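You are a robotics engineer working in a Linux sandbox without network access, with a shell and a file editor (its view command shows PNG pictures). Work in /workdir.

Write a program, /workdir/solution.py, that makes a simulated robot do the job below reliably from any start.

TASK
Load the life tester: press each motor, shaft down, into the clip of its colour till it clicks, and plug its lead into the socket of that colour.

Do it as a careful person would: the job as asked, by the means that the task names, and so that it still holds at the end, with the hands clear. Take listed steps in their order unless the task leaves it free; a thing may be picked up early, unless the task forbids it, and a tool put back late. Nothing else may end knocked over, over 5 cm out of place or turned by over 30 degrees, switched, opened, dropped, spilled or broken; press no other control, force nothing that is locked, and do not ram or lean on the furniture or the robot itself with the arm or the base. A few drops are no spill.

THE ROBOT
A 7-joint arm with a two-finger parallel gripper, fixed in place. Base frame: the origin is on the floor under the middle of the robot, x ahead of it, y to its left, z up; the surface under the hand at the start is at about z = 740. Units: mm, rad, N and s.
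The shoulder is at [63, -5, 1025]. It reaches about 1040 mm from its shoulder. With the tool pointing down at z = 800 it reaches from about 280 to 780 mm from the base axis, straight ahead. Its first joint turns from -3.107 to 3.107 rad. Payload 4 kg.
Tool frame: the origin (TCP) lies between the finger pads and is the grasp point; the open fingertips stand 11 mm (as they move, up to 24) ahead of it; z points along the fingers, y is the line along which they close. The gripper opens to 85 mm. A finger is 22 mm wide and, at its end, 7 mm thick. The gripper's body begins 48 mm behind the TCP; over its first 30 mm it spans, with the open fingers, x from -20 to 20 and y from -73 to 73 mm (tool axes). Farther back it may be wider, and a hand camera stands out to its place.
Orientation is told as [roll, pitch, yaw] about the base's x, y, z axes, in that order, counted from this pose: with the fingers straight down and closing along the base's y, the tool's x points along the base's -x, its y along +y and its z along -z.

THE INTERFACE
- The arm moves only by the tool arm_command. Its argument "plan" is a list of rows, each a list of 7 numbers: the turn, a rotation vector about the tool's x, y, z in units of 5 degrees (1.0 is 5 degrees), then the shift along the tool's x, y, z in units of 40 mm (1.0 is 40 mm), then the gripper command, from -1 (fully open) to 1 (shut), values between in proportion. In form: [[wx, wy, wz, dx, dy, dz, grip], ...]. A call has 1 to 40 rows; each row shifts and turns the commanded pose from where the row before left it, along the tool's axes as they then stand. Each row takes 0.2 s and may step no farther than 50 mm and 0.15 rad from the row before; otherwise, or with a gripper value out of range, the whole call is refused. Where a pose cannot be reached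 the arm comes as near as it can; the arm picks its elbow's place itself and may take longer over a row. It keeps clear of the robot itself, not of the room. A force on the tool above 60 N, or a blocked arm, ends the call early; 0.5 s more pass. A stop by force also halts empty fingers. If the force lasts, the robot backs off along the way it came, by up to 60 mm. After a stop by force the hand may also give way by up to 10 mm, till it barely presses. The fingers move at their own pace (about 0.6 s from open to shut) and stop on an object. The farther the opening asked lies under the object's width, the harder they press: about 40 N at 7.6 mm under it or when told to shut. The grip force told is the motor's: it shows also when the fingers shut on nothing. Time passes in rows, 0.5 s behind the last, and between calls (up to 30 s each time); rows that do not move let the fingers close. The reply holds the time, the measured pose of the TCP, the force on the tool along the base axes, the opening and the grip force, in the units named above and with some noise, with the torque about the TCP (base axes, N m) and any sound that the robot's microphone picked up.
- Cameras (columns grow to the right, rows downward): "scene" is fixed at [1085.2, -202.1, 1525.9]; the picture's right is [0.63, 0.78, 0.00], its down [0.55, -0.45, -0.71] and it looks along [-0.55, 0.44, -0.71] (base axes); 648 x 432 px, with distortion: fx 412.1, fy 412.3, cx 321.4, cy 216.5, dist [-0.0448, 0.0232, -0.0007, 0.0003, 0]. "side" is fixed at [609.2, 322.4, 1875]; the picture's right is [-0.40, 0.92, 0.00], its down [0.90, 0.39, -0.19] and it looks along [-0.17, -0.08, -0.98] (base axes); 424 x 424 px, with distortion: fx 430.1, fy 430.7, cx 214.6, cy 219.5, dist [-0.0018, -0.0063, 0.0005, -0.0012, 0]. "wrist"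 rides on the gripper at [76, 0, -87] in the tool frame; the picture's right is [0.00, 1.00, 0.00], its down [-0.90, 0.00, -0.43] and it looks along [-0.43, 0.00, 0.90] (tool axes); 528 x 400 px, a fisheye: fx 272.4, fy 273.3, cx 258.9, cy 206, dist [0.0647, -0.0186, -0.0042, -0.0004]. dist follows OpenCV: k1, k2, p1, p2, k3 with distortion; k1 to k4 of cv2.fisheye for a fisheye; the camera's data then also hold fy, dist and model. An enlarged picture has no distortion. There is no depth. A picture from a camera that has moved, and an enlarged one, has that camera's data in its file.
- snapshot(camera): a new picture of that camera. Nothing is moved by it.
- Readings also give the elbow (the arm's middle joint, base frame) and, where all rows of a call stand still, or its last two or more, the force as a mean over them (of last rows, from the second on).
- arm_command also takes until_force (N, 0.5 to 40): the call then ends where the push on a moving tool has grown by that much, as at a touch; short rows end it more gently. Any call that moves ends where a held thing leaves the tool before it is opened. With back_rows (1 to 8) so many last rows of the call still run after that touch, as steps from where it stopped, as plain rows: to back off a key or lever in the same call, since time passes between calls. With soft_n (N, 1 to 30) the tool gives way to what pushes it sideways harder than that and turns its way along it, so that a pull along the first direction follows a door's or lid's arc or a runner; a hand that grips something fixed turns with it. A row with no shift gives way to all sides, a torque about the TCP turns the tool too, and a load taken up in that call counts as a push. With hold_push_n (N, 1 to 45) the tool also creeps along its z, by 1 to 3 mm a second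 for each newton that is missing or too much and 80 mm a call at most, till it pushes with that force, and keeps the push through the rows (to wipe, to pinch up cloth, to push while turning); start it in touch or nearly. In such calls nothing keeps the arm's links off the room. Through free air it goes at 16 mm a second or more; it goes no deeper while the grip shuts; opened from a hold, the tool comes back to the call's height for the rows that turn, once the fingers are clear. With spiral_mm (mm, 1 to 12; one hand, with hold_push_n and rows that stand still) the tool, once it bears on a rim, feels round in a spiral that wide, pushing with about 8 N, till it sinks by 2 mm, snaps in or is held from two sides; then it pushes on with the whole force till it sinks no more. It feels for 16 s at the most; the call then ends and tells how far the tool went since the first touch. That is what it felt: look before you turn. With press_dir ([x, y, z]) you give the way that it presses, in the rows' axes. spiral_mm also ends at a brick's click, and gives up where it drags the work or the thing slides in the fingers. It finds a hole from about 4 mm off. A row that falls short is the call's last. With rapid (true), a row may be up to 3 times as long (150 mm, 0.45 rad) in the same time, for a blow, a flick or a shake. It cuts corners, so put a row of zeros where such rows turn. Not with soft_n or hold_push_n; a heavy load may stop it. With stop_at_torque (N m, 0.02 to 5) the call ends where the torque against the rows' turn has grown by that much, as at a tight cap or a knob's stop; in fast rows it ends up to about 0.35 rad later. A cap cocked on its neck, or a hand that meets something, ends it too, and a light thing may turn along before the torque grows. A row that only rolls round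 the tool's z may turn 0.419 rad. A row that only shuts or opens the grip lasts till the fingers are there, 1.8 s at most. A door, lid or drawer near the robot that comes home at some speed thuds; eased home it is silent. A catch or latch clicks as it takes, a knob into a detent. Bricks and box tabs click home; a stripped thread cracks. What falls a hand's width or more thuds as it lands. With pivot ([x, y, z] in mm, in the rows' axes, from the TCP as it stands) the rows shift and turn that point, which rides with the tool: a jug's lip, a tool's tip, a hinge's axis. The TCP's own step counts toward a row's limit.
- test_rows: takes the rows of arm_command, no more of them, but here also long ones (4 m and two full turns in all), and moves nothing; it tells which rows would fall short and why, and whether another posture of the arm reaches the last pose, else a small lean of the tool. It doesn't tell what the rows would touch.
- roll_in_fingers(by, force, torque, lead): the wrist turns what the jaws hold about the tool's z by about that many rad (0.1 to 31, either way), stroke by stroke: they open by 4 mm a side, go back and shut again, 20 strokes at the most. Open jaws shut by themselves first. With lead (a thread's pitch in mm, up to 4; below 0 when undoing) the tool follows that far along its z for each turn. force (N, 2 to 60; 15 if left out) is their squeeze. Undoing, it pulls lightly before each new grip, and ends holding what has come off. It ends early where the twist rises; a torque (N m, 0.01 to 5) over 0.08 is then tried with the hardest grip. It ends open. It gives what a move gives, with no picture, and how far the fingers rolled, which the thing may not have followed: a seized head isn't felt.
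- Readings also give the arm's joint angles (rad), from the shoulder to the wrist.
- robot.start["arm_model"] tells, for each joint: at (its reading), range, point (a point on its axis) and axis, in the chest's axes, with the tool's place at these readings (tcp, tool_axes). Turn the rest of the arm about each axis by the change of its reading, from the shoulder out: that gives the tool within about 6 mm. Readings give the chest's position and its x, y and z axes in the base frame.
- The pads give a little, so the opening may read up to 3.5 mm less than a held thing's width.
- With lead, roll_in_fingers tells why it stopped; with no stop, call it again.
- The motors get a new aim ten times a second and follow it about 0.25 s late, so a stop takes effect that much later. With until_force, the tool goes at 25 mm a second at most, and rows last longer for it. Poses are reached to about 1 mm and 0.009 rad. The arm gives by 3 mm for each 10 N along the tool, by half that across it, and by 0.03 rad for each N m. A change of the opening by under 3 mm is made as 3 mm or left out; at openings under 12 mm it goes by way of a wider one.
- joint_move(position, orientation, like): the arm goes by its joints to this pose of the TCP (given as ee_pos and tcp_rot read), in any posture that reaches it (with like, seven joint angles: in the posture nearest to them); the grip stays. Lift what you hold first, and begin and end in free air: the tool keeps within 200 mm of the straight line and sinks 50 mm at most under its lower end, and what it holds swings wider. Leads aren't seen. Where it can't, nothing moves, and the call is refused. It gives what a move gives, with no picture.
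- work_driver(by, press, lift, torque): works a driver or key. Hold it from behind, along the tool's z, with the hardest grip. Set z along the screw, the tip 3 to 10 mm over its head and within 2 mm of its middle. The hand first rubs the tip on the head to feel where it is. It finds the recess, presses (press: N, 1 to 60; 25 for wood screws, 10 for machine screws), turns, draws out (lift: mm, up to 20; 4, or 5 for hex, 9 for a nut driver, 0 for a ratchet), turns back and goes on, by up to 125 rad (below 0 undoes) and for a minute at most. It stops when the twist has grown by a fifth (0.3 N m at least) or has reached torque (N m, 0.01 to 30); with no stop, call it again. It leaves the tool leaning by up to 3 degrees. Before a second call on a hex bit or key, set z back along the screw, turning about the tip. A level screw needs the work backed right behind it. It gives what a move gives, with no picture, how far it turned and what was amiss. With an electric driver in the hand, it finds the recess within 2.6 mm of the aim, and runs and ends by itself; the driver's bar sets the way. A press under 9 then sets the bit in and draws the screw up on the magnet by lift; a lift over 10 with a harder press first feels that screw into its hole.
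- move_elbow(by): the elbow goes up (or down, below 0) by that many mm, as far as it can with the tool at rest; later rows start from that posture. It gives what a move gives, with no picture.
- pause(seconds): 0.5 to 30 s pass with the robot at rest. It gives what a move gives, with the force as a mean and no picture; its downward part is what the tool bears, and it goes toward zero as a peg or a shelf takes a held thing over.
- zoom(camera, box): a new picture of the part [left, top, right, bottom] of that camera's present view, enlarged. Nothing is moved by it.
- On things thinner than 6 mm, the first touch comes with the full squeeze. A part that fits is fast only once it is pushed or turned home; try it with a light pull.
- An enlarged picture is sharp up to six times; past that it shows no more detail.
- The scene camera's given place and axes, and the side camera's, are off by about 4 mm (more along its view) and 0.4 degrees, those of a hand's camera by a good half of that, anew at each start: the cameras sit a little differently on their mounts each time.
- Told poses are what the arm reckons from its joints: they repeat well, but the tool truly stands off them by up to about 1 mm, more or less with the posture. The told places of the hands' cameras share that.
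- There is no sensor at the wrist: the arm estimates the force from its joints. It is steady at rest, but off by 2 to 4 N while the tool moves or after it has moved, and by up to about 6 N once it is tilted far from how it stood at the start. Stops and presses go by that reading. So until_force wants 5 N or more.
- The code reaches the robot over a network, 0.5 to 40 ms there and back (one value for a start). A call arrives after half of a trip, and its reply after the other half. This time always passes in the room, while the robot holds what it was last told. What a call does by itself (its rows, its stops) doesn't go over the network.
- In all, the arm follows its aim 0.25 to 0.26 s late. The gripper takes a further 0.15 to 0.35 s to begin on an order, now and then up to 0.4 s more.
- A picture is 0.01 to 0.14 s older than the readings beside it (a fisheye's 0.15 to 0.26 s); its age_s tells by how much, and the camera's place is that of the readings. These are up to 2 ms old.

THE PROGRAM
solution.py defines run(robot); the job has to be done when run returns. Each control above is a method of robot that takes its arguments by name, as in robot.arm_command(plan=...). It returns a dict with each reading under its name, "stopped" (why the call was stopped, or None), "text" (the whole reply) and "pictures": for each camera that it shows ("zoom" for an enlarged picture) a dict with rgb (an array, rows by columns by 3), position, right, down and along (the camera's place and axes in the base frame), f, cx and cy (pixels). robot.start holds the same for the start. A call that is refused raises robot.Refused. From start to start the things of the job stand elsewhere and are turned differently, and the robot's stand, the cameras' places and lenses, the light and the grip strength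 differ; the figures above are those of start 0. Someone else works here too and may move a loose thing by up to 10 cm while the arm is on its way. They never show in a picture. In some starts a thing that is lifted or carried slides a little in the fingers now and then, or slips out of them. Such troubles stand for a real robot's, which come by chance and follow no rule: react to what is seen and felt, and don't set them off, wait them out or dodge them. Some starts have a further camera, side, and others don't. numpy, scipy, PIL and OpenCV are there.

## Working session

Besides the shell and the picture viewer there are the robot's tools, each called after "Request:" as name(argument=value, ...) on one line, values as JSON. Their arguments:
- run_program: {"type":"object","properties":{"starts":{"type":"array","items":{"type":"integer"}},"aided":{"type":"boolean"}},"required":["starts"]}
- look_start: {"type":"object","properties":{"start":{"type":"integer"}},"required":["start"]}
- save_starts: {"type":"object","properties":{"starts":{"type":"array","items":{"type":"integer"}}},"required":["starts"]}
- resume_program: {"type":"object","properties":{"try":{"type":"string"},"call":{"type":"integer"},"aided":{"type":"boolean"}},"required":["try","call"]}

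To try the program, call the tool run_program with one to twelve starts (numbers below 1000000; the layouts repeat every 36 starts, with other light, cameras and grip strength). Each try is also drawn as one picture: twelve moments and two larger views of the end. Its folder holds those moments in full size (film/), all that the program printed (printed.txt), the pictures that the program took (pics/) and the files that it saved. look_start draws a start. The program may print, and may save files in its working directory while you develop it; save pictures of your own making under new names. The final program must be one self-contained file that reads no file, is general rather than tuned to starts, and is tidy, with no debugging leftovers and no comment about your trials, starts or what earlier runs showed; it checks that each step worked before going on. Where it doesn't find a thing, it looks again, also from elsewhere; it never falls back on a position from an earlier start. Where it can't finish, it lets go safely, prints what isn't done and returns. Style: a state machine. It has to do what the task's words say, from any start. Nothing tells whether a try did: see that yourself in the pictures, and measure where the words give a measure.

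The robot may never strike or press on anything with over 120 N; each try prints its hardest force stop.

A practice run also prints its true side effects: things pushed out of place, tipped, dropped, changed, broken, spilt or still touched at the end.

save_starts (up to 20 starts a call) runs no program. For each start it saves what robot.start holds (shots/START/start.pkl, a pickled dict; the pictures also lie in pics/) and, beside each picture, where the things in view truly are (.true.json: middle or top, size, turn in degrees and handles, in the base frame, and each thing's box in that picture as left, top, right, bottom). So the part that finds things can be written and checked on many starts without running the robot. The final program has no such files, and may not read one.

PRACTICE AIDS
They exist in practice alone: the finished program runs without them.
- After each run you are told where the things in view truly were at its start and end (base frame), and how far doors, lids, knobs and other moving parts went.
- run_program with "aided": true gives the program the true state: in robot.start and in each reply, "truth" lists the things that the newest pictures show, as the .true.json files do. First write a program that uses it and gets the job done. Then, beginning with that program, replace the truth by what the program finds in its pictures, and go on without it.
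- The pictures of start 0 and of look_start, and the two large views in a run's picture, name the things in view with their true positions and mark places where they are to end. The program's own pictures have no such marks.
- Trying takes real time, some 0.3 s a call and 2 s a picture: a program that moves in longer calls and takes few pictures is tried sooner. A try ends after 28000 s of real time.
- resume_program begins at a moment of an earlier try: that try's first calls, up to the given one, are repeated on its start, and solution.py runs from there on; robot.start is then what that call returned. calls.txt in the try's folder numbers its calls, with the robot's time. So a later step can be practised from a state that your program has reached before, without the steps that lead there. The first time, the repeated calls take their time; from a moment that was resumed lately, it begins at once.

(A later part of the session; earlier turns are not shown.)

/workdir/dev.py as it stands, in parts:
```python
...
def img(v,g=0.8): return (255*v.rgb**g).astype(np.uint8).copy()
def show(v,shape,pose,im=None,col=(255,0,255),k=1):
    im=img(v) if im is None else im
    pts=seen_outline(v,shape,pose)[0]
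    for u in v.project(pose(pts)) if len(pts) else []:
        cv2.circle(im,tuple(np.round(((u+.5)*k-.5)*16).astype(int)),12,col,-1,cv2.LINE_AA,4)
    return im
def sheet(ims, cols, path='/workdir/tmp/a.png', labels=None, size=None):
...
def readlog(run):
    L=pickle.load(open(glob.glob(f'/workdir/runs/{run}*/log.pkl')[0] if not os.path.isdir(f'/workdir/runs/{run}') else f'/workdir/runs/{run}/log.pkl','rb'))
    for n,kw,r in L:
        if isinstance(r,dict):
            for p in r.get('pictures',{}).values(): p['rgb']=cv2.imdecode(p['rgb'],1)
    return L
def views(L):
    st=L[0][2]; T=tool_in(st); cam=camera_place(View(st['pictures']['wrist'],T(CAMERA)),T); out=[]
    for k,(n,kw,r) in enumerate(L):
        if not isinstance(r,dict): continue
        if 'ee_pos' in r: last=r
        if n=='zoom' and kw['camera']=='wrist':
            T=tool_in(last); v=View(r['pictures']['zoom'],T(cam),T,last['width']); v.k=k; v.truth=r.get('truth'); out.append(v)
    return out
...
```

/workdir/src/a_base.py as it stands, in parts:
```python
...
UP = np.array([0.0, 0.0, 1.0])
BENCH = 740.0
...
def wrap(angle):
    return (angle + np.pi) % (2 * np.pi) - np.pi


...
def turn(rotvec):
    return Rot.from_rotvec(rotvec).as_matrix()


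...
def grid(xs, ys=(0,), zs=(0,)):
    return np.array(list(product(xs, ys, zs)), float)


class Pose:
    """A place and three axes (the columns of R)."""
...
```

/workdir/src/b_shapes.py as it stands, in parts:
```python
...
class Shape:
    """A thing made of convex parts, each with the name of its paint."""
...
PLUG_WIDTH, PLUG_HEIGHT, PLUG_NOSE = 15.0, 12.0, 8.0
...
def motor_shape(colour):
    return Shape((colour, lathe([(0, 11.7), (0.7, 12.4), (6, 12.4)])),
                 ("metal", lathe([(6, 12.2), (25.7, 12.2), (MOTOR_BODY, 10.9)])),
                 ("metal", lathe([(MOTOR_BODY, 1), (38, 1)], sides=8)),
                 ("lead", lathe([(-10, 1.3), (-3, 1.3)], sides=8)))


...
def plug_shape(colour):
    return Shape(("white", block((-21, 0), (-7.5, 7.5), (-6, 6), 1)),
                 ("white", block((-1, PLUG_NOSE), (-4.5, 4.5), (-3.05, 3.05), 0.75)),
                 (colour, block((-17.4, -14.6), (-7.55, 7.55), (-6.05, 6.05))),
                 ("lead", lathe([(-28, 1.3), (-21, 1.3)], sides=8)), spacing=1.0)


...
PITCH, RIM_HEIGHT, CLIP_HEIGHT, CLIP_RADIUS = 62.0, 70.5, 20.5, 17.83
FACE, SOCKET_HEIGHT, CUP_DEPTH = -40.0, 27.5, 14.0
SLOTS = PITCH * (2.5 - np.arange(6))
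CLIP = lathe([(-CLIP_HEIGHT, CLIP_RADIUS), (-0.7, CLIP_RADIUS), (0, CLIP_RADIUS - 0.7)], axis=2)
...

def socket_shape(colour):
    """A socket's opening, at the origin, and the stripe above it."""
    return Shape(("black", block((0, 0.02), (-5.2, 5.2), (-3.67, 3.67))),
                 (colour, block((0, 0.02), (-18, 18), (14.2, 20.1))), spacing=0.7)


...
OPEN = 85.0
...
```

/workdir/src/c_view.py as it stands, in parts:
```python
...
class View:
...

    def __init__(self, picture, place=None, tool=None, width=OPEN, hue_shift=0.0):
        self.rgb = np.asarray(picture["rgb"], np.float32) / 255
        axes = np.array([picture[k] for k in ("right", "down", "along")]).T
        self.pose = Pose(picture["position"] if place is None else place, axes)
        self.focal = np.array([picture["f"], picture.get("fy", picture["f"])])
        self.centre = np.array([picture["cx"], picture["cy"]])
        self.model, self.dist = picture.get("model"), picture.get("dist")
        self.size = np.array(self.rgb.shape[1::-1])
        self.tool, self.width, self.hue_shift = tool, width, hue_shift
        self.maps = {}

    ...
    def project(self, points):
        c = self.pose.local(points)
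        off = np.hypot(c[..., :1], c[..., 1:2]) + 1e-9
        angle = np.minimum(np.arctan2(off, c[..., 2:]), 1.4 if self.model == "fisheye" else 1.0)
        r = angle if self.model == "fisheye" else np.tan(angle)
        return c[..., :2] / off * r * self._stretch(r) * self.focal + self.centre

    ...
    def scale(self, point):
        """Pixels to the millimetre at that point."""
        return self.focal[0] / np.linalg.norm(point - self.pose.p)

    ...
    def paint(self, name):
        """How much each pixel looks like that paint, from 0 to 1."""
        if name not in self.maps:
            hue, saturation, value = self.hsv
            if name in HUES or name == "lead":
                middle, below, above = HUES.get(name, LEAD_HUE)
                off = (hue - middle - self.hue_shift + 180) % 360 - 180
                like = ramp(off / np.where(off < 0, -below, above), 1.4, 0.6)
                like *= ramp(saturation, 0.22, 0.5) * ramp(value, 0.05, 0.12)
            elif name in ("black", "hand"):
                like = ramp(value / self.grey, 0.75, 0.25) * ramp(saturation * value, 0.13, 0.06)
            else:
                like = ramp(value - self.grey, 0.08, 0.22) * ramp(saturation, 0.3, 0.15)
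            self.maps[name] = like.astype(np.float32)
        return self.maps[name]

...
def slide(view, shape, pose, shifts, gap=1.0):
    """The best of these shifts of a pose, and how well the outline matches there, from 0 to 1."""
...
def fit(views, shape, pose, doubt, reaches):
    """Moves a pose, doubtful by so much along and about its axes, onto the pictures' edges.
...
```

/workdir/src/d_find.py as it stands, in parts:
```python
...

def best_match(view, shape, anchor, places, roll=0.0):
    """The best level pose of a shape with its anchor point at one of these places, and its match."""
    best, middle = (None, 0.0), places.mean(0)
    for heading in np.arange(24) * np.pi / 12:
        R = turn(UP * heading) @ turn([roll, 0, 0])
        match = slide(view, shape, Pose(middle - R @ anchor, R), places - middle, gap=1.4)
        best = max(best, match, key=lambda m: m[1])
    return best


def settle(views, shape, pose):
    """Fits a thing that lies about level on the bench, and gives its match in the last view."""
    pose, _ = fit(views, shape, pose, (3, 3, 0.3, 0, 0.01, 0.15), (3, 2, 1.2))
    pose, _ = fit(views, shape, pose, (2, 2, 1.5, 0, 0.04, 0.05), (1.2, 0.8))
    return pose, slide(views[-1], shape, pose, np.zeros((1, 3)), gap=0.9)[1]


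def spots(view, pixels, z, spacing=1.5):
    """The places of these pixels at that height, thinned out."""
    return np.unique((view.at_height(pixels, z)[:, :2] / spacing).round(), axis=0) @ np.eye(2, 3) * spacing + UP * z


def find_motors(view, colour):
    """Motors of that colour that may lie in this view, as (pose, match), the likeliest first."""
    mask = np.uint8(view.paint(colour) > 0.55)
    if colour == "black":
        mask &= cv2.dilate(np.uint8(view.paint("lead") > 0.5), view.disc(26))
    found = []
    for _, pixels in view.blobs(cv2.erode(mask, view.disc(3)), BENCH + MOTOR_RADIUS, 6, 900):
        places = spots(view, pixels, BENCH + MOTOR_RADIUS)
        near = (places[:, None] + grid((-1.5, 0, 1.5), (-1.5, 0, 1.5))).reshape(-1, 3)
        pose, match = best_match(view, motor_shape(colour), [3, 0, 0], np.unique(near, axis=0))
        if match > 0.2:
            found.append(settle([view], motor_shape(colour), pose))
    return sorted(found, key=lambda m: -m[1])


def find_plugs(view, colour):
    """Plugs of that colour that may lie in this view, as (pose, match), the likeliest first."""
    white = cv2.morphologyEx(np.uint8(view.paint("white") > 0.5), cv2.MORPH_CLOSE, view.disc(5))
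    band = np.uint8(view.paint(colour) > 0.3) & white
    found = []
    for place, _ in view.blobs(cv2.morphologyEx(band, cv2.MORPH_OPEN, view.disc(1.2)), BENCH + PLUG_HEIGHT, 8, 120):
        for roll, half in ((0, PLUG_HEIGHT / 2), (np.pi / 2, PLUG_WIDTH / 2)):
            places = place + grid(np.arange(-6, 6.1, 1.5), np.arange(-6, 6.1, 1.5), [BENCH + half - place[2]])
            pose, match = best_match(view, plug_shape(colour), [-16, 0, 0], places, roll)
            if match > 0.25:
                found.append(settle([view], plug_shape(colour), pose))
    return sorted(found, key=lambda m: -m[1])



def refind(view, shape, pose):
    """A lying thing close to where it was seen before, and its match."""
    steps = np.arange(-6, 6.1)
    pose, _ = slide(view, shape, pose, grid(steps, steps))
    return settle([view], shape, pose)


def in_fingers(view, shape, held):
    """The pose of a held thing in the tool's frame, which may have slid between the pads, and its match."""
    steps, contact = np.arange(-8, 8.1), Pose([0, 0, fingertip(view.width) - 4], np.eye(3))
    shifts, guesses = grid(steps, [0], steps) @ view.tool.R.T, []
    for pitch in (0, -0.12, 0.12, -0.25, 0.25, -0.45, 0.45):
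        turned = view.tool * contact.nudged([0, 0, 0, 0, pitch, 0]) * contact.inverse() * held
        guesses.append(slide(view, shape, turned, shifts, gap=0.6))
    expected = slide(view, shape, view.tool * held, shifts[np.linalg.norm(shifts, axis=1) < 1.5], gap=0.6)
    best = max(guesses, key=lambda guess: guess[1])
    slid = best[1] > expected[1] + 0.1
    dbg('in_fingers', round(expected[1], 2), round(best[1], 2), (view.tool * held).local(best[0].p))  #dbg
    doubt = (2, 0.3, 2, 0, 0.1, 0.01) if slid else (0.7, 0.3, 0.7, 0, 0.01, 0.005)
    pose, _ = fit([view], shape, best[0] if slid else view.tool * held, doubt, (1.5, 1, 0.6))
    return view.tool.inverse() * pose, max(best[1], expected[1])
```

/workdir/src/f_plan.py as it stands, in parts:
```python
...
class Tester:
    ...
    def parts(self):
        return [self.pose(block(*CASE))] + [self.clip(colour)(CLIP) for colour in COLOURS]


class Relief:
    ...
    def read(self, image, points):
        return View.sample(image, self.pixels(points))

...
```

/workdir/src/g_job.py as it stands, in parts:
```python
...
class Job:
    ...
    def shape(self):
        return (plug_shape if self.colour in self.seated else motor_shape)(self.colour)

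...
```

```bash
cd /workdir; ls runs; ls runs/016_start0 runs/016_start1; grep -v '^\[.*\] >' runs/016_start0/log.txt | head -120
```

```text
003_start0
004_start0
005_start0
006_start0
007_start0
008_start0
010_start0
011_start0
012_start0
013_start0
014_start15
014_start2
015_start0
015_start1
015_start10
015_start11
015_start12
015_start3
015_start4
015_start5
015_start6
015_start7
015_start8
015_start9
016_start0
016_start1
017_start1
018_start1
runs/016_start0:
calls.txt
film
film.png
log.pkl
log.txt
pics
printed.txt
solution.py

runs/016_start1:
calls.txt
film
film.png
log.pkl
log.txt
pics
printed.txt
solution.py
[6] tester [(array([600.8, 319.6, 810.5]), 0.7866, 1.0), (array([599.7, 319.7, 810.3]), 0.7853, 1.0)]
[9] sockets [0 1 2 3 4 5] [0.5 0.6 0.5 0.6 0.6 0.5]
[27] motor green [397.3 327.1 752.3] (array([410.3, 321.9, 752.4]), 0.72)
[27] plan green 7 0.7 [38.  10.   8.8  0.   0.   0.7] turn 0.1 lean -1.05
[30] hover [-0.5 -1.4 -0.1] 752.4 pitch -0.01 0.7
[32] down [-0.1  0.6  0.5] [-0.5 -1.   3.5]
[33] width 24.7
[38] in_fingers 0.35 0.48 [ 2.4 -0.  -7.4]
[38] seat [-0.1 -0.2  0.2] 0.011 clip [-0.5 -2.3  0.9] 0.98
[41]   ! stopped in row 3: it sank and bears again, or is held from two sides (=)
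[41] pressed 15.0 False [  0.9  -2.  -14.9] -0.097
[42]   ! heard: snap
[43] released True
[47] motor yellow [687.   58.5 752. ] (array([698.5,  63.5, 752.3]), 0.61)
[47] plan yellow 8 0.5 [38 25  6  0  0  0] turn 1.3 lean 1.01
[50] hover [-1.3  0.2  1. ] 753.3 pitch 0.02 0.64
[52] down [-0.1 -0.3 -0.2] [-1.7  0.3  1.7]
[53] width 24.3
[57]   ! stopped in row 1: the force on the tool changed by as much as was asked; the commanded pose now lies on the row's line, as far along as the tool got
[63] motor yellow [603.   81.7 753.5] (array([604.6,  94.9, 752.6]), 0.62)
[63] plan yellow 7 0.0 [38.  10.   8.8  0.   0.   0.7] turn 0.0 lean 1.05
[66] hover [-0.1  0.2 -0.4] 752.2 pitch -0.01 0.69
[68] down [ 0.3 -0.1  0.1] [-2.4 -0.1  0.8]
[69] width 25.1
[74] in_fingers 0.4 0.47 [ 3.1 -0.  -8.1]
[74] seat [0.4 0.1 0.3] 0.004 clip [ 0.4 -1.5  1. ] 1.0
[77]   ! stopped in row 3: it sank and bears again, or is held from two sides (=)
[77] pressed 15.3 False [  1.6   1.1 -15.2] -0.1
[78]   ! heard: snap
[79] released True
[83] motor black [711.5  -6.1 752.2] (array([709.6, -17.9, 752.6]), 0.62)
[83] plan black 8 0.6 [38 25  6  0  0  0] turn 0.4 lean -2.12
[86] hover [-0.2 -1.1 -0.3] 752.3 pitch 0.03 0.49
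[88] down [-0.6  0.4  0.1] [0.2 0.6 1.7]
[89] width 24.3
[99] motor black [491.6 167.5 752.9] (array([484. , 154.8, 752.4]), 0.65)
[99] plan black 7 0.5 [38.  10.   8.8  0.   0.   0.9] turn 1.1 lean -1.05
[102] hover [-1.8 -2.  -1.5] 750.9 pitch -0.02 0.63
[104] down [-0.5 -0.6 -0.3] [4.6 0.4 2.4]
[105] width 24.7
[110] in_fingers 0.48 0.48 [ 0.8 -0.  -0.6]
[110] seat [-0.  -0.2  1. ] 0.012 clip [-1.2 -1.9  0. ] 0.96
[113]   ! stopped in row 3: it sank and bears again, or is held from two sides (=)
[113] pressed 14.3 False [  1.4  -3.9 -14. ] -0.147
[115] released False
[121] top press 7.2 False
[122] SETBACK black not home 13.3
[126] motor black [481.2 166.5 752.6] None
[129] Traceback (most recent call last):
  File "solution.py", line 1419, in run
    try: _run(s)
         ~~~~^^^
  File "solution.py", line 1388, in run
    state = state()
  File "solution.py", line 1169, in search_motor
    side = (0, 1.2, -1.2)[self.setbacks[self.colour] % 3]
           ~~~~~~~~~~~~~~^^^^^^^^^^^^^^^^^^^^^^^^^^^^^^^^
TypeError: tuple indices must be integers or slices, not float
```

```bash
cd /workdir && grep -v '^\[.*\] >' runs/016_start1/log.txt | cut -c1-170 | sed -n 1,150p
```

```text
[9] tester [(array([600.5,  -0.1, 810.7]), -0.0011, 1.0), (array([599.3,   0.8, 810.4]), -0.0019, 1.0)]
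[12] sockets [0 1 2 3 4 5] [0.5 0.7 0.7 0.8 0.8 0.7]
[30] motor red [466.1 122.5 752. ] (array([456.6, 130. , 752.7]), 0.69)
[30] plan red 7 0.6 [38.  10.   8.8  0.   0.   0.7] turn 2.8 lean -1.05
[33] hover [-0.4  0.3 -0. ] 752.7 pitch -0.01 0.67
[35] down [-0.2 -0.6  0.8] [-0.6  1.   1. ]
[36] width 24.4
[41] in_fingers 0.35 0.35 [ 2.5 -0.  -7.4]
[41] seat [ 0.3 -0.   0.3] 0.006 clip [-0.1 -0.6  0.9] 1.0
[47]   ! heard: snap
[47] pressed 14.4 True [  1.8  -4.9 -14.1] -0.084
[49] released True
[53] motor green [463.7 253.7 752.1] (array([461.7, 242.1, 752.8]), 0.71)
[53] plan green 7 0.6 [38.  10.   8.8  0.   0.   0.7] turn 0.6 lean -1.05
[56] hover [ 0.5 -0.6  0.2] 752.9 pitch -0.01 0.7
[58] down [-0.5  0.9 -0.2] [ 1.1 -0.2  0.2]
[59] width 24.8
[64] in_fingers 0.33 0.34 [ 4.5  0.  -5.8]
[64] seat [0.9 0.4 0.1] 0.005 clip [ 0.4 -0.3  0.9] 0.94
[67]   ! heard: snap | stopped in row 3: it sank and bears again, or is held from two sides (=)
[67] pressed 14.6 True [  1.   -4.8 -14.4] -0.122
[69] released True
[73] motor black [ 448.7 -306.2  752.4] (array([ 436.7, -308.2,  752.5]), 0.6)
[73] plan black 8 3.7 [39.  19.   6.  -0.5  0.   0.4] turn 1.3 lean -2.13
[76] hover [-0.  -0.7 -0.3] 752.2 pitch -0.0 0.65
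[78] down [0.3 0.6 0.4] [-0.3  0.1  1. ]
[79] width 24.8
[89] motor black [ 531.8 -268.   755.2] (array([ 529.2, -278.4,  752.7]), 0.61)
[89] plan black 7 0.7 [38.  10.   8.8  0.   0.   0.7] turn -3.1 lean 1.05
[92] hover [-0.4 -1.2 -1.3] 751.4 pitch 0.01 0.59
[94] down [-0.1  0.1  0.5] [ 1.  -0.8  1.2]
[95] width 24.4
[100] in_fingers 0.35 0.37 [ 2.5  0.  -4.6]
[100] seat [ 0.  -0.1  1.3] -0.024 clip [0.5 0.4 1. ] 0.94
[103]   ! stopped in row 3: it sank and bears again, or is held from two sides (=)
[103] pressed 14.7 False [  1.2   1.1 -14.6] -0.086
[104]   ! heard: snap
[105] released True
[109] motor blue [ 460.  -345.3  752.2] (array([ 456.4, -334.1,  752.5]), 0.68)
[109] plan blue 7 0.5 [38.  10.   8.8  0.   0.   0.6] turn -0.8 lean 1.05
[112] hover [ 0.2 -0.1  0.9] 753.5 pitch -0.0 0.72
[114] down [0.  0.5 0.1] [-2.4 -0.5  1.3]
[115] width 24.4
[120] in_fingers 0.52 0.53 [-0.2 -0.   2.2]
[120] seat [-0.1 -0.1  0. ] -0.008 clip [-0.1  0.   1.4] 1.0
[123]   ! heard: snap | stopped in row 3: it sank and bears again, or is held from two sides (=)
[123] pressed 13.7 True [  0.2  -0.7 -13.7] -0.061
[125] released True
[129] motor yellow [ 740.5 -233.9  751.9] (array([ 736.4, -245.2,  752.8]), 0.66)
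[129] plan yellow 8 1.9 [38.  33.   6.   0.  -0.2  0. ] turn 0.5 lean -1.39
[132] hover [ 0.4 -0.3  0.4] 753.2 pitch 0.03 0.61
[134] down [-0.3  0.1 -0.7] [ 0.1 -0.2  1.6]
[135] width 24.8
[139]   ! stopped in row 1: the force on the tool changed by as much as was asked; the commanded pose now lies on the row's line, as far along as the tool got
[145] motor yellow [ 466.8 -108.   769.6] (array([ 481.6, -101.4,  752.6]), 0.65)
[145] plan yellow 8 1.6 [38 33  6  0  0  0] turn -0.8 lean -1.42
[148] hover [-0.7 -0.7  0.8] 753.4 pitch 0.03 0.65
[150] down [-0.   0.9  0.4] [-1.4 -0.9  0.8]
[151] width 24.8
[155]   ! stopped in row 1: the force on the tool changed by as much as was asked; the commanded pose now lies on the row's line, as far along as the tool got
[161] motor yellow [ 407.8 -108.5  753.9] (array([ 402.5, -121. ,  752.4]), 0.67)
[161] plan yellow 7 0.1 [38.  10.   8.8  0.   0.   0.7] turn 0.4 lean -1.05
[164] hover [-0.5 -1.3  0.5] 752.9 pitch -0.01 0.71
[166] down [ 0.6 -0.5 -0.5] [ 0.1 -1.2  1.4]
[167] width 24.8
[172] in_fingers 0.47 0.47 [0. 0. 0.]
[172] seat [0.  0.1 0.1] 0.006 clip [ 0.5 -0.4  1. ] 0.94
[178] pressed 14.7 False [ -0.3   1.3 -14.2] -0.139
[180] released False
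[185]   ! heard: snap
[187] top press 6.1 True
[192] motor orange [448.5 388.7 752.2] (array([436.5, 387.2, 752.7]), 0.64)
[192] plan orange 7 1.8 [38.  10.   8.8  0.   0.   0.6] turn -2.2 lean 1.05
[195] hover [-0.5 -0.2  0.7] 753.4 pitch -0.0 0.71
[197] down [-1.  -0.1  0.5] [0.4 0.  1.4]
[198] width 24.8
[203] in_fingers 0.58 0.58 [-0.5 -0.   0.9]
[203] seat [-0.5 -0.2  0.4] -0.003 clip [0.2 0.1 1.5] 0.94
[206]   ! heard: snap | stopped in row 3: it sank and bears again, or is held from two sides (=)
[206] pressed 15.0 True [  1.6   1.1 -14.8] -0.139
[208] released True
[212] plug red (array([-154.1,  -28.7,  -65.4]), -1.07, 1.0) 0.93
[212] plan red 6 0.6 [27.  -4.   3.2  3.1  0.   0. ] turn -2.1 lean 0.0
[215] hover [0.  0.4 0.9] 746.0 pitch -0.0 0.8
[217] down [0.1 0.3 0.3] [ 0.  -0.9 -0.4]
[218] width 14.8
[222] in_fingers 0.48 0.51 [-9.  -0.   1.6]
[222] insert [0.7 0.1 0.4] 0.001 socket [-0.6 -0.4 -0.4] 0.98
[224]   ! heard: snap | stopped in row 3: it sank and bears again, or is held from two sides (=)
[224] pushed True [ 1.4  0.2 -1.2]
[230] plug black (array([-132.7,   35.4,  -65.2]), -0.72, -0.0) 0.83
[230] plan black 5 0.2 [24.   0.   4.   3.1  0.   0. ] turn 0.7 lean -3.14
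[233] hover [-0.4  2.8 -0.2] 748.0 pitch 0.0 0.72
[235] down [ 0.  -0.1 -0.1] [-0.4  0.   0.2]
[236] width 12.0
[245] plug black (array([-142.8,   12. ,  -62.5]), -0.31, -0.0) 0.89
[245] plan black 5 0.1 [24.   0.   4.   3.1  0.   0. ] turn 0.3 lean -3.14
[248] hover [-0.5  0.  -0. ] 748.0 pitch -0.0 0.7
[250] down [-0.4  0.5 -0.2] [-1.2 -1.   0.4]
[251] width 12.0
[260] plug black (array([-142.3,   13.5,  -62.9]), -0.31, 0.0) 0.9
[260] plan black 5 0.1 [24.   0.   4.   3.1  0.   0. ] turn 0.3 lean -3.14
[263] hover [0.6 0.3 0.1] 748.0 pitch 0.0 0.71
[265] down [-0.4 -0.1  0.1] [-1.  -0.7  0. ]
[266] width 12.0
[275] plug black (array([-141.6,   12.7,  -62.6]), -0.31, 0.0) 0.9
[275] plan black 5 0.1 [24.   0.   4.   3.1  0.   0. ] turn 0.3 lean -3.14
[278] hover [0.9 0.  0.2] 747.9 pitch -0.0 0.7
[280] down [-0.2 -0.   0.1] [-1.4 -0.3 -0.3]
[281] width 12.0
[290] plug black (array([-142. ,   14.4,  -62.8]), -0.32, 0.0) 0.91
[290] plan black 5 0.1 [24.   0.   4.   3.1  0.   0. ] turn 0.3 lean -3.14
[293] hover [-0.1 -0.1 -1.1] 747.6 pitch -0.0 0.7
[295] down [-0.8  0.1 -0.2] [-1.9 -0.5 -0.2]
[296] width 12.0
[305] plug black (array([-141.6,   13.2,  -62.8]), -0.31, 0.0) 0.9
[305] plan black 5 0.1 [24.   0.   4.   3.1  0.   0. ] turn 0.3 lean -3.14
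[308] hover [-0.4  0.4 -0.6] 748.0 pitch -0.0 0.7
[310] down [ 0.4  0.4 -0.5] [-0.5 -0.8 -0.4]
[311] width 12.0
[320] plug black (array([-142.7,   12.1,  -61.7]), -0.31, 0.0) 0.9
[320] plan black 5 0.1 [24.   0.   4.   3.1  0.   0. ] turn 0.3 lean -3.14
[323] hover [ 0.1 -0.4  0.3] 748.5 pitch -0.0 0.7
[325] down [-0.4 -0.5 -0.1] [-0.7 -0.3 -0.5]
[326] width 12.0
[335] plug black (array([-142.3,   12.9,  -62.1]), -0.3, 0.0) 0.92
[335] plan black 5 0.1 [24.   0.   4.   3.1  0.   0. ] turn 0.3 lean -3.14
[338] hover [-0.  -0.2  0.1] 748.2 pitch 0.0 0.7
[340] down [0.5 0.1 0. ] [-0.6 -0.6  0.2]
[341] width 12.0
[350] plug black (array([-141.6,   13.5,  -64. ]), -0.32, -0.0) 0.88
[350] plan black 5 0.1 [24.   0.   4.   3.1  0.   0. ] turn 0.3 lean -3.14
[353] hover [0.9 1.5 0.2] 748.0 pitch -0.0 0.7
[355] down [-0.2  0.5  0.3] [-0.9 -0.8  0.9]
[356] width 12.0
[365] plug black (array([-141.8,   15.1,  -63.2]), -0.32, -0.0) 0.88
[365] plan black 5 0.1 [24.   0.   4.   3.1  0.   0. ] turn 0.3 lean -3.14
[368] hover [ 0.3  1.  -0.3] 748.2 pitch -0.0 0.72
[370] down [-0.8  0.3  0.2] [-0.4 -1.6  1.2]
[371] width 12.0
[380] plug black (array([-140.8,   13. ,  -62.1]), -0.3, 0.0) 0.88
[380] plan black 5 0.1 [24.   0.   4.   3.1  0.   0. ] turn 0.3 lean -3.14
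[383] hover [-0.  -0.7 -0.5] 747.7 pitch -0.0 0.7
[385] down [-0.3 -0.2 -0.3] [-1.  -0.2 -0.1]
[386] width 12.0
[395] plug black (array([-142.3,   14.3,  -63.8]), -0.32, 0.0) 0.91
[395] plan black 5 0.1 [24.   0.   4.   3.1  0.   0. ] turn 0.3 lean -3.14
[398] hover [-0.5  1.1 -0.6] 747.8 pitch 0.0 0.71
[400] down [-0.8 -0.3 -0.7] [-0.6 -0.8 -0.1]
[401] width 12.0
```

View /workdir/runs/016_start1/film.png

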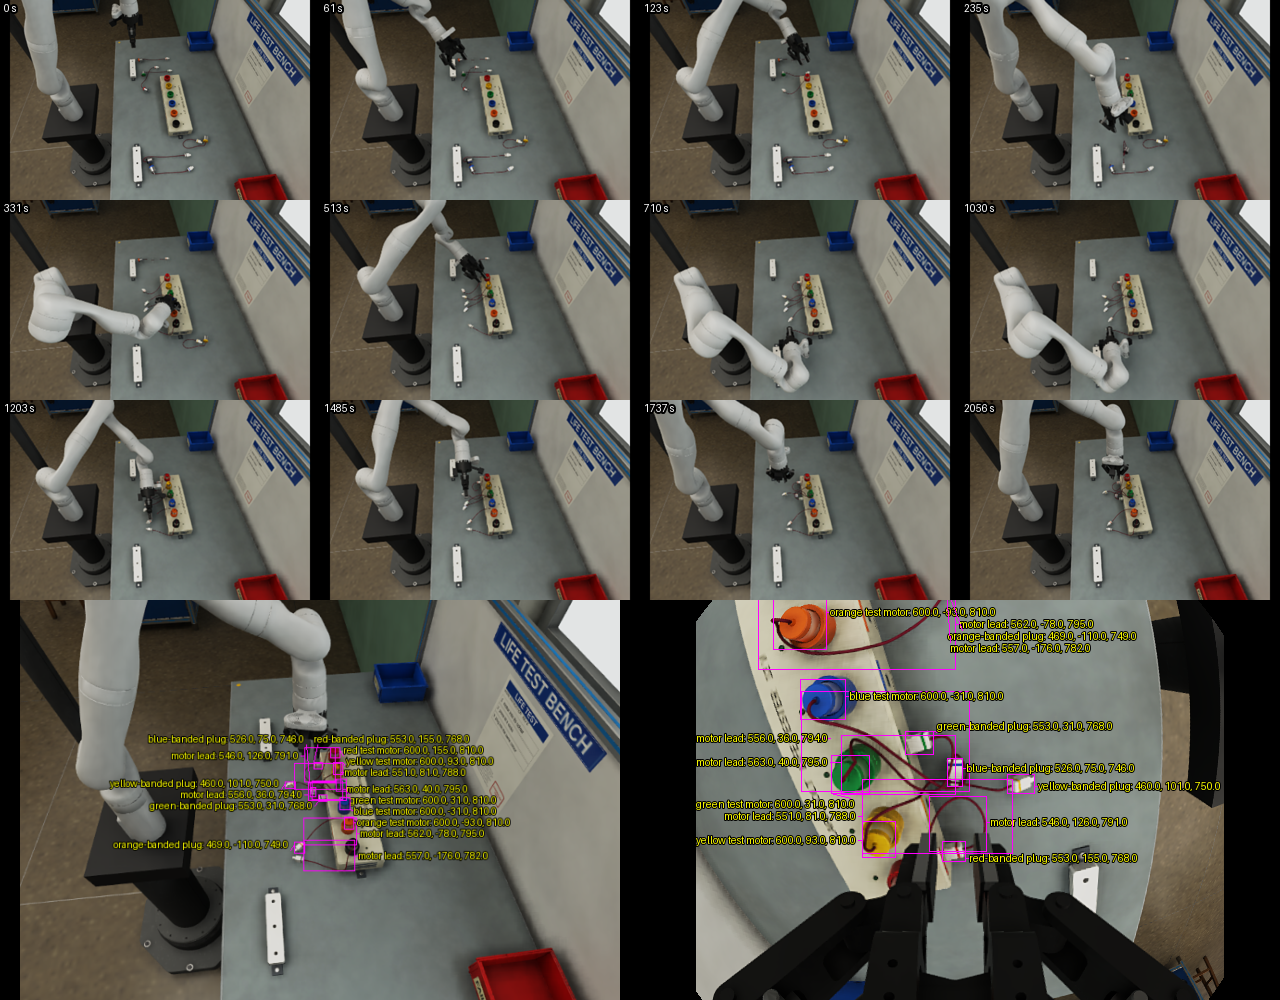

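```bash
cd /workdir && cut -c1-220 runs/017_start1/log.txt | tail -30; echo; cut -c1-220 runs/018_start1/log.txt | tail -30; grep -n "plug \(blue\|orange\|yellow\|green\)" runs/016_start1/log.txt | awk '!s[$3]++' ; python - <<'E'
exec(open('/workdir/dev.py').read())
L=readlog('016_start1')
for k in (0,212):
    r=L[k][2]
    print(k,[(t['name'][:14],t['centre'],t.get('yaw')) for t in r['truth'] if 'lead' not in t['name']])
print(L[0][2]['truth'][0])
E
```

```text
[4] w 24.8
[5] True -0.20000000000000018 [-0.03, 0.01, 0.04] [ 0.  -0.3  0.3]
[6] True 0.0 [0.17, -0.04, 0.04] [ 0.5 -0.7  0.9]
[7] True 0.20000000000000018 [0.05, 0.03, 0.14] [0.3 0.9 1.7]
[8] True 0.3999999999999999 [0.14, -0.15, 0.16] [-0.5 -1.3 -0.1]
[14] [('orange test motor', [600.0, -93.0, 810.0], -84.0), ('orange-banded plug', [475.0, -86.0, 748.0], -133.0)]
[18] w 24.8
[19] True -0.20000000000000018 [0.04, 0.02, 0.13] [-0.1 -0.7  0. ]
[20] True 0.0 [0.21, 0.27, 0.27] [ 2.2 -1.4  0.1]
[21] True 0.20000000000000018 [0.26, -0.1, 0.2] [-0.4 -0.3 -0.4]
[22]   ! stopped in row 3: the torque grew by the amount asked (=)
[22] False 0.36458065354379343 [-0.02, 0.23, 0.15] [ 0.7 -0.6  0.4]
[28] [('orange test motor', [600.0, -93.0, 810.0], -63.0), ('orange-banded plug', [474.0, -86.0, 747.0], -148.0)]
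[32] w 24.8
[33] True 0.3999999999999999 [0.0, -0.12, 0.22] [-0.2 -1.   1.2]
[34] True 0.0 [0.2, -0.19, 0.16] [-0.9 -1.   0. ]
[35] True -0.40000000000000036 [-0.11, -0.15, 0.16] [-0.8 -0.3  0.2]
[36] True -0.7999999999999998 [0.09, -0.04, 0.29] [-1.5 -0.8  0.7]
[42] [('orange test motor', [600.0, -93.0, 810.0], -116.0), ('orange-banded plug', [476.0, -87.0, 749.0], -144.0)]
[46] w 24.8
[47]   ! heard: pop
[47] True 0.3999999999999999 [-0.11, -0.04, 0.17] [1.9 0.6 0.2]
[48] True 0.0 [-0.01, -0.13, 0.1] [ 2.4 -0.3  1.4]
[49] True -0.40000000000000036 [-0.03, -0.13, 0.31] [ 3.1 -1.3  1.3]
[50] True -0.7999999999999998 [-0.16, -0.1, 0.37] [ 2.9 -1.4  1.7]
[56] [('orange test motor', [600.0, -93.0, 812.0], 169.0), ('orange-banded plug', [480.0, -85.0, 749.0], -152.0)]
259:[440] plug yellow (array([-151.1,  -18.5,  -62.4]), -0.68, -0.0) 0.91
285:[481] plug orange (array([-130. ,    0.6,  -65. ]), 0.72, 0.01) 0.88
401:[691] plug green (array([-144.3,  -13.9,  -64.3]), 0.67, 1.0) 0.72
437:[733] plug blue (array([-58. ,  85.3, -59.6]), -1.82, 0.0) 0.38
0 [('red test motor', [472.0, 119.0, 752.0], -130.0), ('red-banded plu', [554.0, 310.0, 746.0], -94.0), ('yellow test mo', [743.0, -227.0, 752.0], -20.0), ('yellow-banded ', [707.0, -240.0, 746.0], -119.0), ('green test mot', [465.0, 261.0, 752.0], -6.0), ('green-banded p', [636.0, 268.0, 746.0], -84.0), ('blue test moto', [463.0, -353.0, 752.0], 18.0), ('blue-banded pl', [637.0, -364.0, 746.0], -67.0), ('orange test mo', [455.0, 390.0, 752.0], 97.0), ('orange-banded ', [637.0, 388.0, 746.0], -87.0)]
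212 [('red test motor', [600.0, 155.0, 810.0], 110.0), ('red-banded plu', [450.0, 122.0, 746.0], 28.0), ('yellow test mo', [600.0, 93.0, 810.0], 109.0), ('yellow-banded ', [454.0, 71.0, 748.0], 22.0), ('green test mot', [600.0, 31.0, 810.0], 109.0), ('green-banded p', [464.0, 23.0, 747.0], 127.0), ('blue test moto', [600.0, -31.0, 810.0], -108.0), ('blue-banded pl', [455.0, -20.0, 746.0], 137.0), ('orange test mo', [600.0, -93.0, 810.0], -108.0), ('orange-banded ', [476.0, -87.0, 749.0], -139.0)]
{'name': 'motor lead', 'centre': [480.0, 229.0, 747.0], 'corners': [[522.0, 309.0, 745.0], [444.0, 147.0, 753.0], [455.0, 132.0, 752.0], [540.0, 311.0, 746.0]], 'top_z': 755.0}cut: runs/017_start1/log.txt: No such file or directory
```

```bash
cd /workdir && cp -r src src_old1 && python - <<'E'
import re
def sub(f,a,b,n=1):
    s=open(f).read(); assert a in s,(f,a); open(f,'w').write(s.replace(a,b) if n==0 else s.replace(a,b,n))
# ---- view
f='src/c_view.py'
sub(f,', width=OPEN, hue_shift=0.0):',', width=OPEN):')
sub(f,'self.tool, self.width, self.hue_shift = tool, width, hue_shift\n        self.maps = {}','self.tool, self.width, self.maps = tool, width, {}')
sub(f,' - self.hue_shift','')
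sub(f,'elif name in ("black", "hand"):','elif name == "black":')
# ---- shapes
f='src/b_shapes.py'
sub(f,'FACE, SOCKET_HEIGHT, CUP_DEPTH = -40.0, 27.5, 14.0','FACE, SOCKET_HEIGHT = -40.0, 27.5\n# How high a cap stands over the rim with the motor home, and with it loose in the clip\'s mouth.\nCAP_HOME, CAP_LOOSE = 13.0, 22.5')
sub(f,'def socket_shape(colour):','''def stood(height):
    """The pose in a clip's frame of a motor whose cap is so high."""
    return Pose(UP * height, turn([0, np.pi / 2, 0]))


@cache
def loaded_shape(colour, height):
    return Shape((colour, CLIP), *((paint, stood(height)(corners)) for paint, corners in motor_shape(colour).parts[:2]))


def socket_shape(colour):''')
# ---- find
f='src/d_find.py'
s=open(f).read()
a=s.index('def settle('); b=s.index('def spots(')
s=s[:a]+'''def match_of(view, shape, pose, gap=0.9):
    return slide(view, shape, pose, np.zeros((1, 3)), gap)[1]


def roll_of(pose):
    """How far a thing is turned about its x from lying flat, either way up."""
    return wrap(2 * np.arctan2(pose.R[2, 1], pose.R[2, 2])) / 2


def resting(view, shape, pose):
    """The pose moved along the line of sight till the thing just touches the bench."""
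    ray = pose.p - view.pose.p
    lowest = min(pose(corners)[:, 2].min() for _, corners in shape.parts)
    return Pose(pose.p + ray * (BENCH - lowest) / ray[2], pose.R)


def settle_motor(view, shape, pose):
    """Fits a motor that lies about level on the bench, and gives its match."""
    pose, _ = fit([view], shape, pose, (3, 3, 0.3, 0, 0.01, 0.15), (3, 2, 1.2))
    pose, _ = fit([view], shape, pose, (2, 2, 1.5, 0, 0.04, 0.05), (1.2, 0.8))
    return pose, match_of(view, shape, pose)


def settle_plug(view, shape, pose):
    """Fits a plug that its lead may hold on any edge, and gives its match."""
    fits = []
    for roll, pitch in product(np.arange(4) * np.pi / 4, (0, 0.3)):
        R = Rot.from_euler("ZYX", [pose.heading, pitch, roll]).as_matrix()
        guess = resting(view, shape, Pose(pose([-10, 0, 0]) + 10 * R[:, 0], R))
        guess, _ = fit([view], shape, guess, (2, 2, 2, 0.15, 0.1, 0.1), (2.5, 1.5, 1))
        guess, share = fit([view], shape, resting(view, shape, guess), (1, 1, 1, 0.2, 0.1, 0.1), (1, 0.6))
        fits.append((share + match_of(view, shape, guess, 0.4), guess))
    pose = max(fits, key=lambda one: one[0])[1]
    return pose, match_of(view, shape, pose)


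'''+s[b:]
s=s.replace('found.append(settle([view], motor_shape(colour), pose))','found.append(settle_motor(view, motor_shape(colour), pose))')
s=s.replace('''        for roll, half in ((0, PLUG_HEIGHT / 2), (np.pi / 2, PLUG_WIDTH / 2)):
            places = place + grid(np.arange(-6, 6.1, 1.5), np.arange(-6, 6.1, 1.5), [BENCH + half - place[2]])
            pose, match = best_match(view, plug_shape(colour), [-16, 0, 0], places, roll)
            if match > 0.25:
                found.append(settle([view], plug_shape(colour), pose))
''','''        places = place + grid(np.arange(-9, 9.1, 1.5), np.arange(-9, 9.1, 1.5), [-PLUG_HEIGHT / 2])
        pose, match = best_match(view, plug_shape(colour), [-16, 0, 0], places)
        if match > 0.2:
            found.append(settle_plug(view, plug_shape(colour), pose))
''')
s=s.replace('def best_match(view, shape, anchor, places, roll=0.0):','def best_match(view, shape, anchor, places):').replace('R = turn(UP * heading) @ turn([roll, 0, 0])','R = turn(UP * heading)')
a=s.index('\ndef refind('); b=s.index('def in_fingers(')
s=s[:a]+'''def refind(view, shape, pose, settle):
    """A lying thing close to where it was seen before, and its match."""
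    steps = np.arange(-10, 10.1)
    return settle(view, shape, slide(view, shape, pose, grid(steps, steps))[0])


def in_clip(view, colour, clip):
    """A clip's pose, how high a motor's cap stands over it, and the match."""
    steps = np.arange(-4, 4.1)
    guesses = [(*slide(view, loaded_shape(colour, height), clip, grid(steps, steps)), height) for height in (13, 16, 19, 22, 25)]
    pose, _, height = max(guesses, key=lambda guess: guess[1])
    for reaches in ((2, 1), (1, 0.6)):
        pose, _ = fit([view], loaded_shape(colour, height), pose, (1.5, 1.5, 0.5, 0, 0, 0), reaches)
        height = max(height + np.arange(-2, 2.1, 0.5), key=lambda h: match_of(view, loaded_shape(colour, h), pose, 0.4))
    return pose, height, match_of(view, loaded_shape(colour, height), pose)


'''+s[b:]+'\n'
open(f,'w').write(s)
E
cat > t11.py <<'E'
exec(open('/workdir/dev.py').read())
L=readlog('016_start1'); V={v.k:v for v in views(L)}
ims=[];labs=[]
for k,c in ((212,'red'),(230,'black'),(440,'yellow'),(481,'orange'),(691,'green'),(733,'blue')):
    v=V[k]; t=time.time(); F=find_plugs(v,c); dt=time.time()-t
    if not F: print(k,'none'); continue
    p,m=F[0]
    v2=V[min(j for j in V if j>k)]
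    t=time.time(); p2,m2=refind(v2,plug_shape(c),p,settle_plug)
    tr=[t_['centre'] for t_ in v.truth if t_['name'].startswith(c+'-')]
    print(k,c,p([-10.5,0,0]),'roll %.2f pitch %.2f m %.2f'%(roll_of(p),-p.R[2,0],m),'|',p2([-10.5,0,0]),'roll %.2f pitch %.2f m %.2f'%(roll_of(p2),-p2.R[2,0],m2),tr,round(dt,1),round(time.time()-t,1))
    for vv,pp in ((v,p),(v2,p2)):
        u=vv.project(pp([-8,0,0])); h=int(28*vv.scale(pp.p)); k_=300/(2*h)
        im=cv2.resize(img(vv),None,fx=k_,fy=k_,interpolation=cv2.INTER_CUBIC); im=show(vv,plug_shape(c),pp,im,k=k_)
        im=cv2.getRectSubPix(im,(300,300),tuple(map(float,u*k_))); ims.append(im); labs.append(f'{vv.k} {c}')
sheet(ims,4,labels=labs)
E
python t11.py
```

```text
212 red [451.32 117.95 749.32] roll 1.36 pitch 0.09 m 0.95 | [450.65 117.45 746.08] roll 0.00 pitch 0.00 m 0.80 [[450.0, 122.0, 746.0]] 0.2 0.1
230 black [ 474.64 -125.84  748.13] roll 1.51 pitch -0.04 m 0.92 | [ 474.97 -126.27  747.92] roll -1.57 pitch -0.00 m 0.72 [] 0.4 0.1
440 yellow [457.    68.18 748.69] roll -1.45 pitch 0.04 m 0.93 | [457.86  68.96 747.74] roll -1.57 pitch 0.01 m 0.68 [[454.0, 71.0, 748.0]] 0.2 0.1
481 orange [477.54 -85.   748.99] roll -1.56 pitch 0.16 m 0.89 | [478.41 -85.16 749.44] roll -1.57 pitch 0.20 m 0.73 [[476.0, -87.0, 749.0]] 0.2 0.1
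691 green [463.96  24.12 746.55] roll -0.02 pitch 0.05 m 0.79 | [465.38  24.93 748.73] roll -0.00 pitch 0.27 m 0.74 [[463.0, 23.0, 748.0]] 0.2 0.1
733 blue [539.67  42.84 749.2 ] roll 1.10 pitch 0.02 m 0.37 | [539.35  43.56 746.21] roll -0.06 pitch 0.02 m 0.36 [[542.0, 48.0, 748.0]] 0.2 0.1
```

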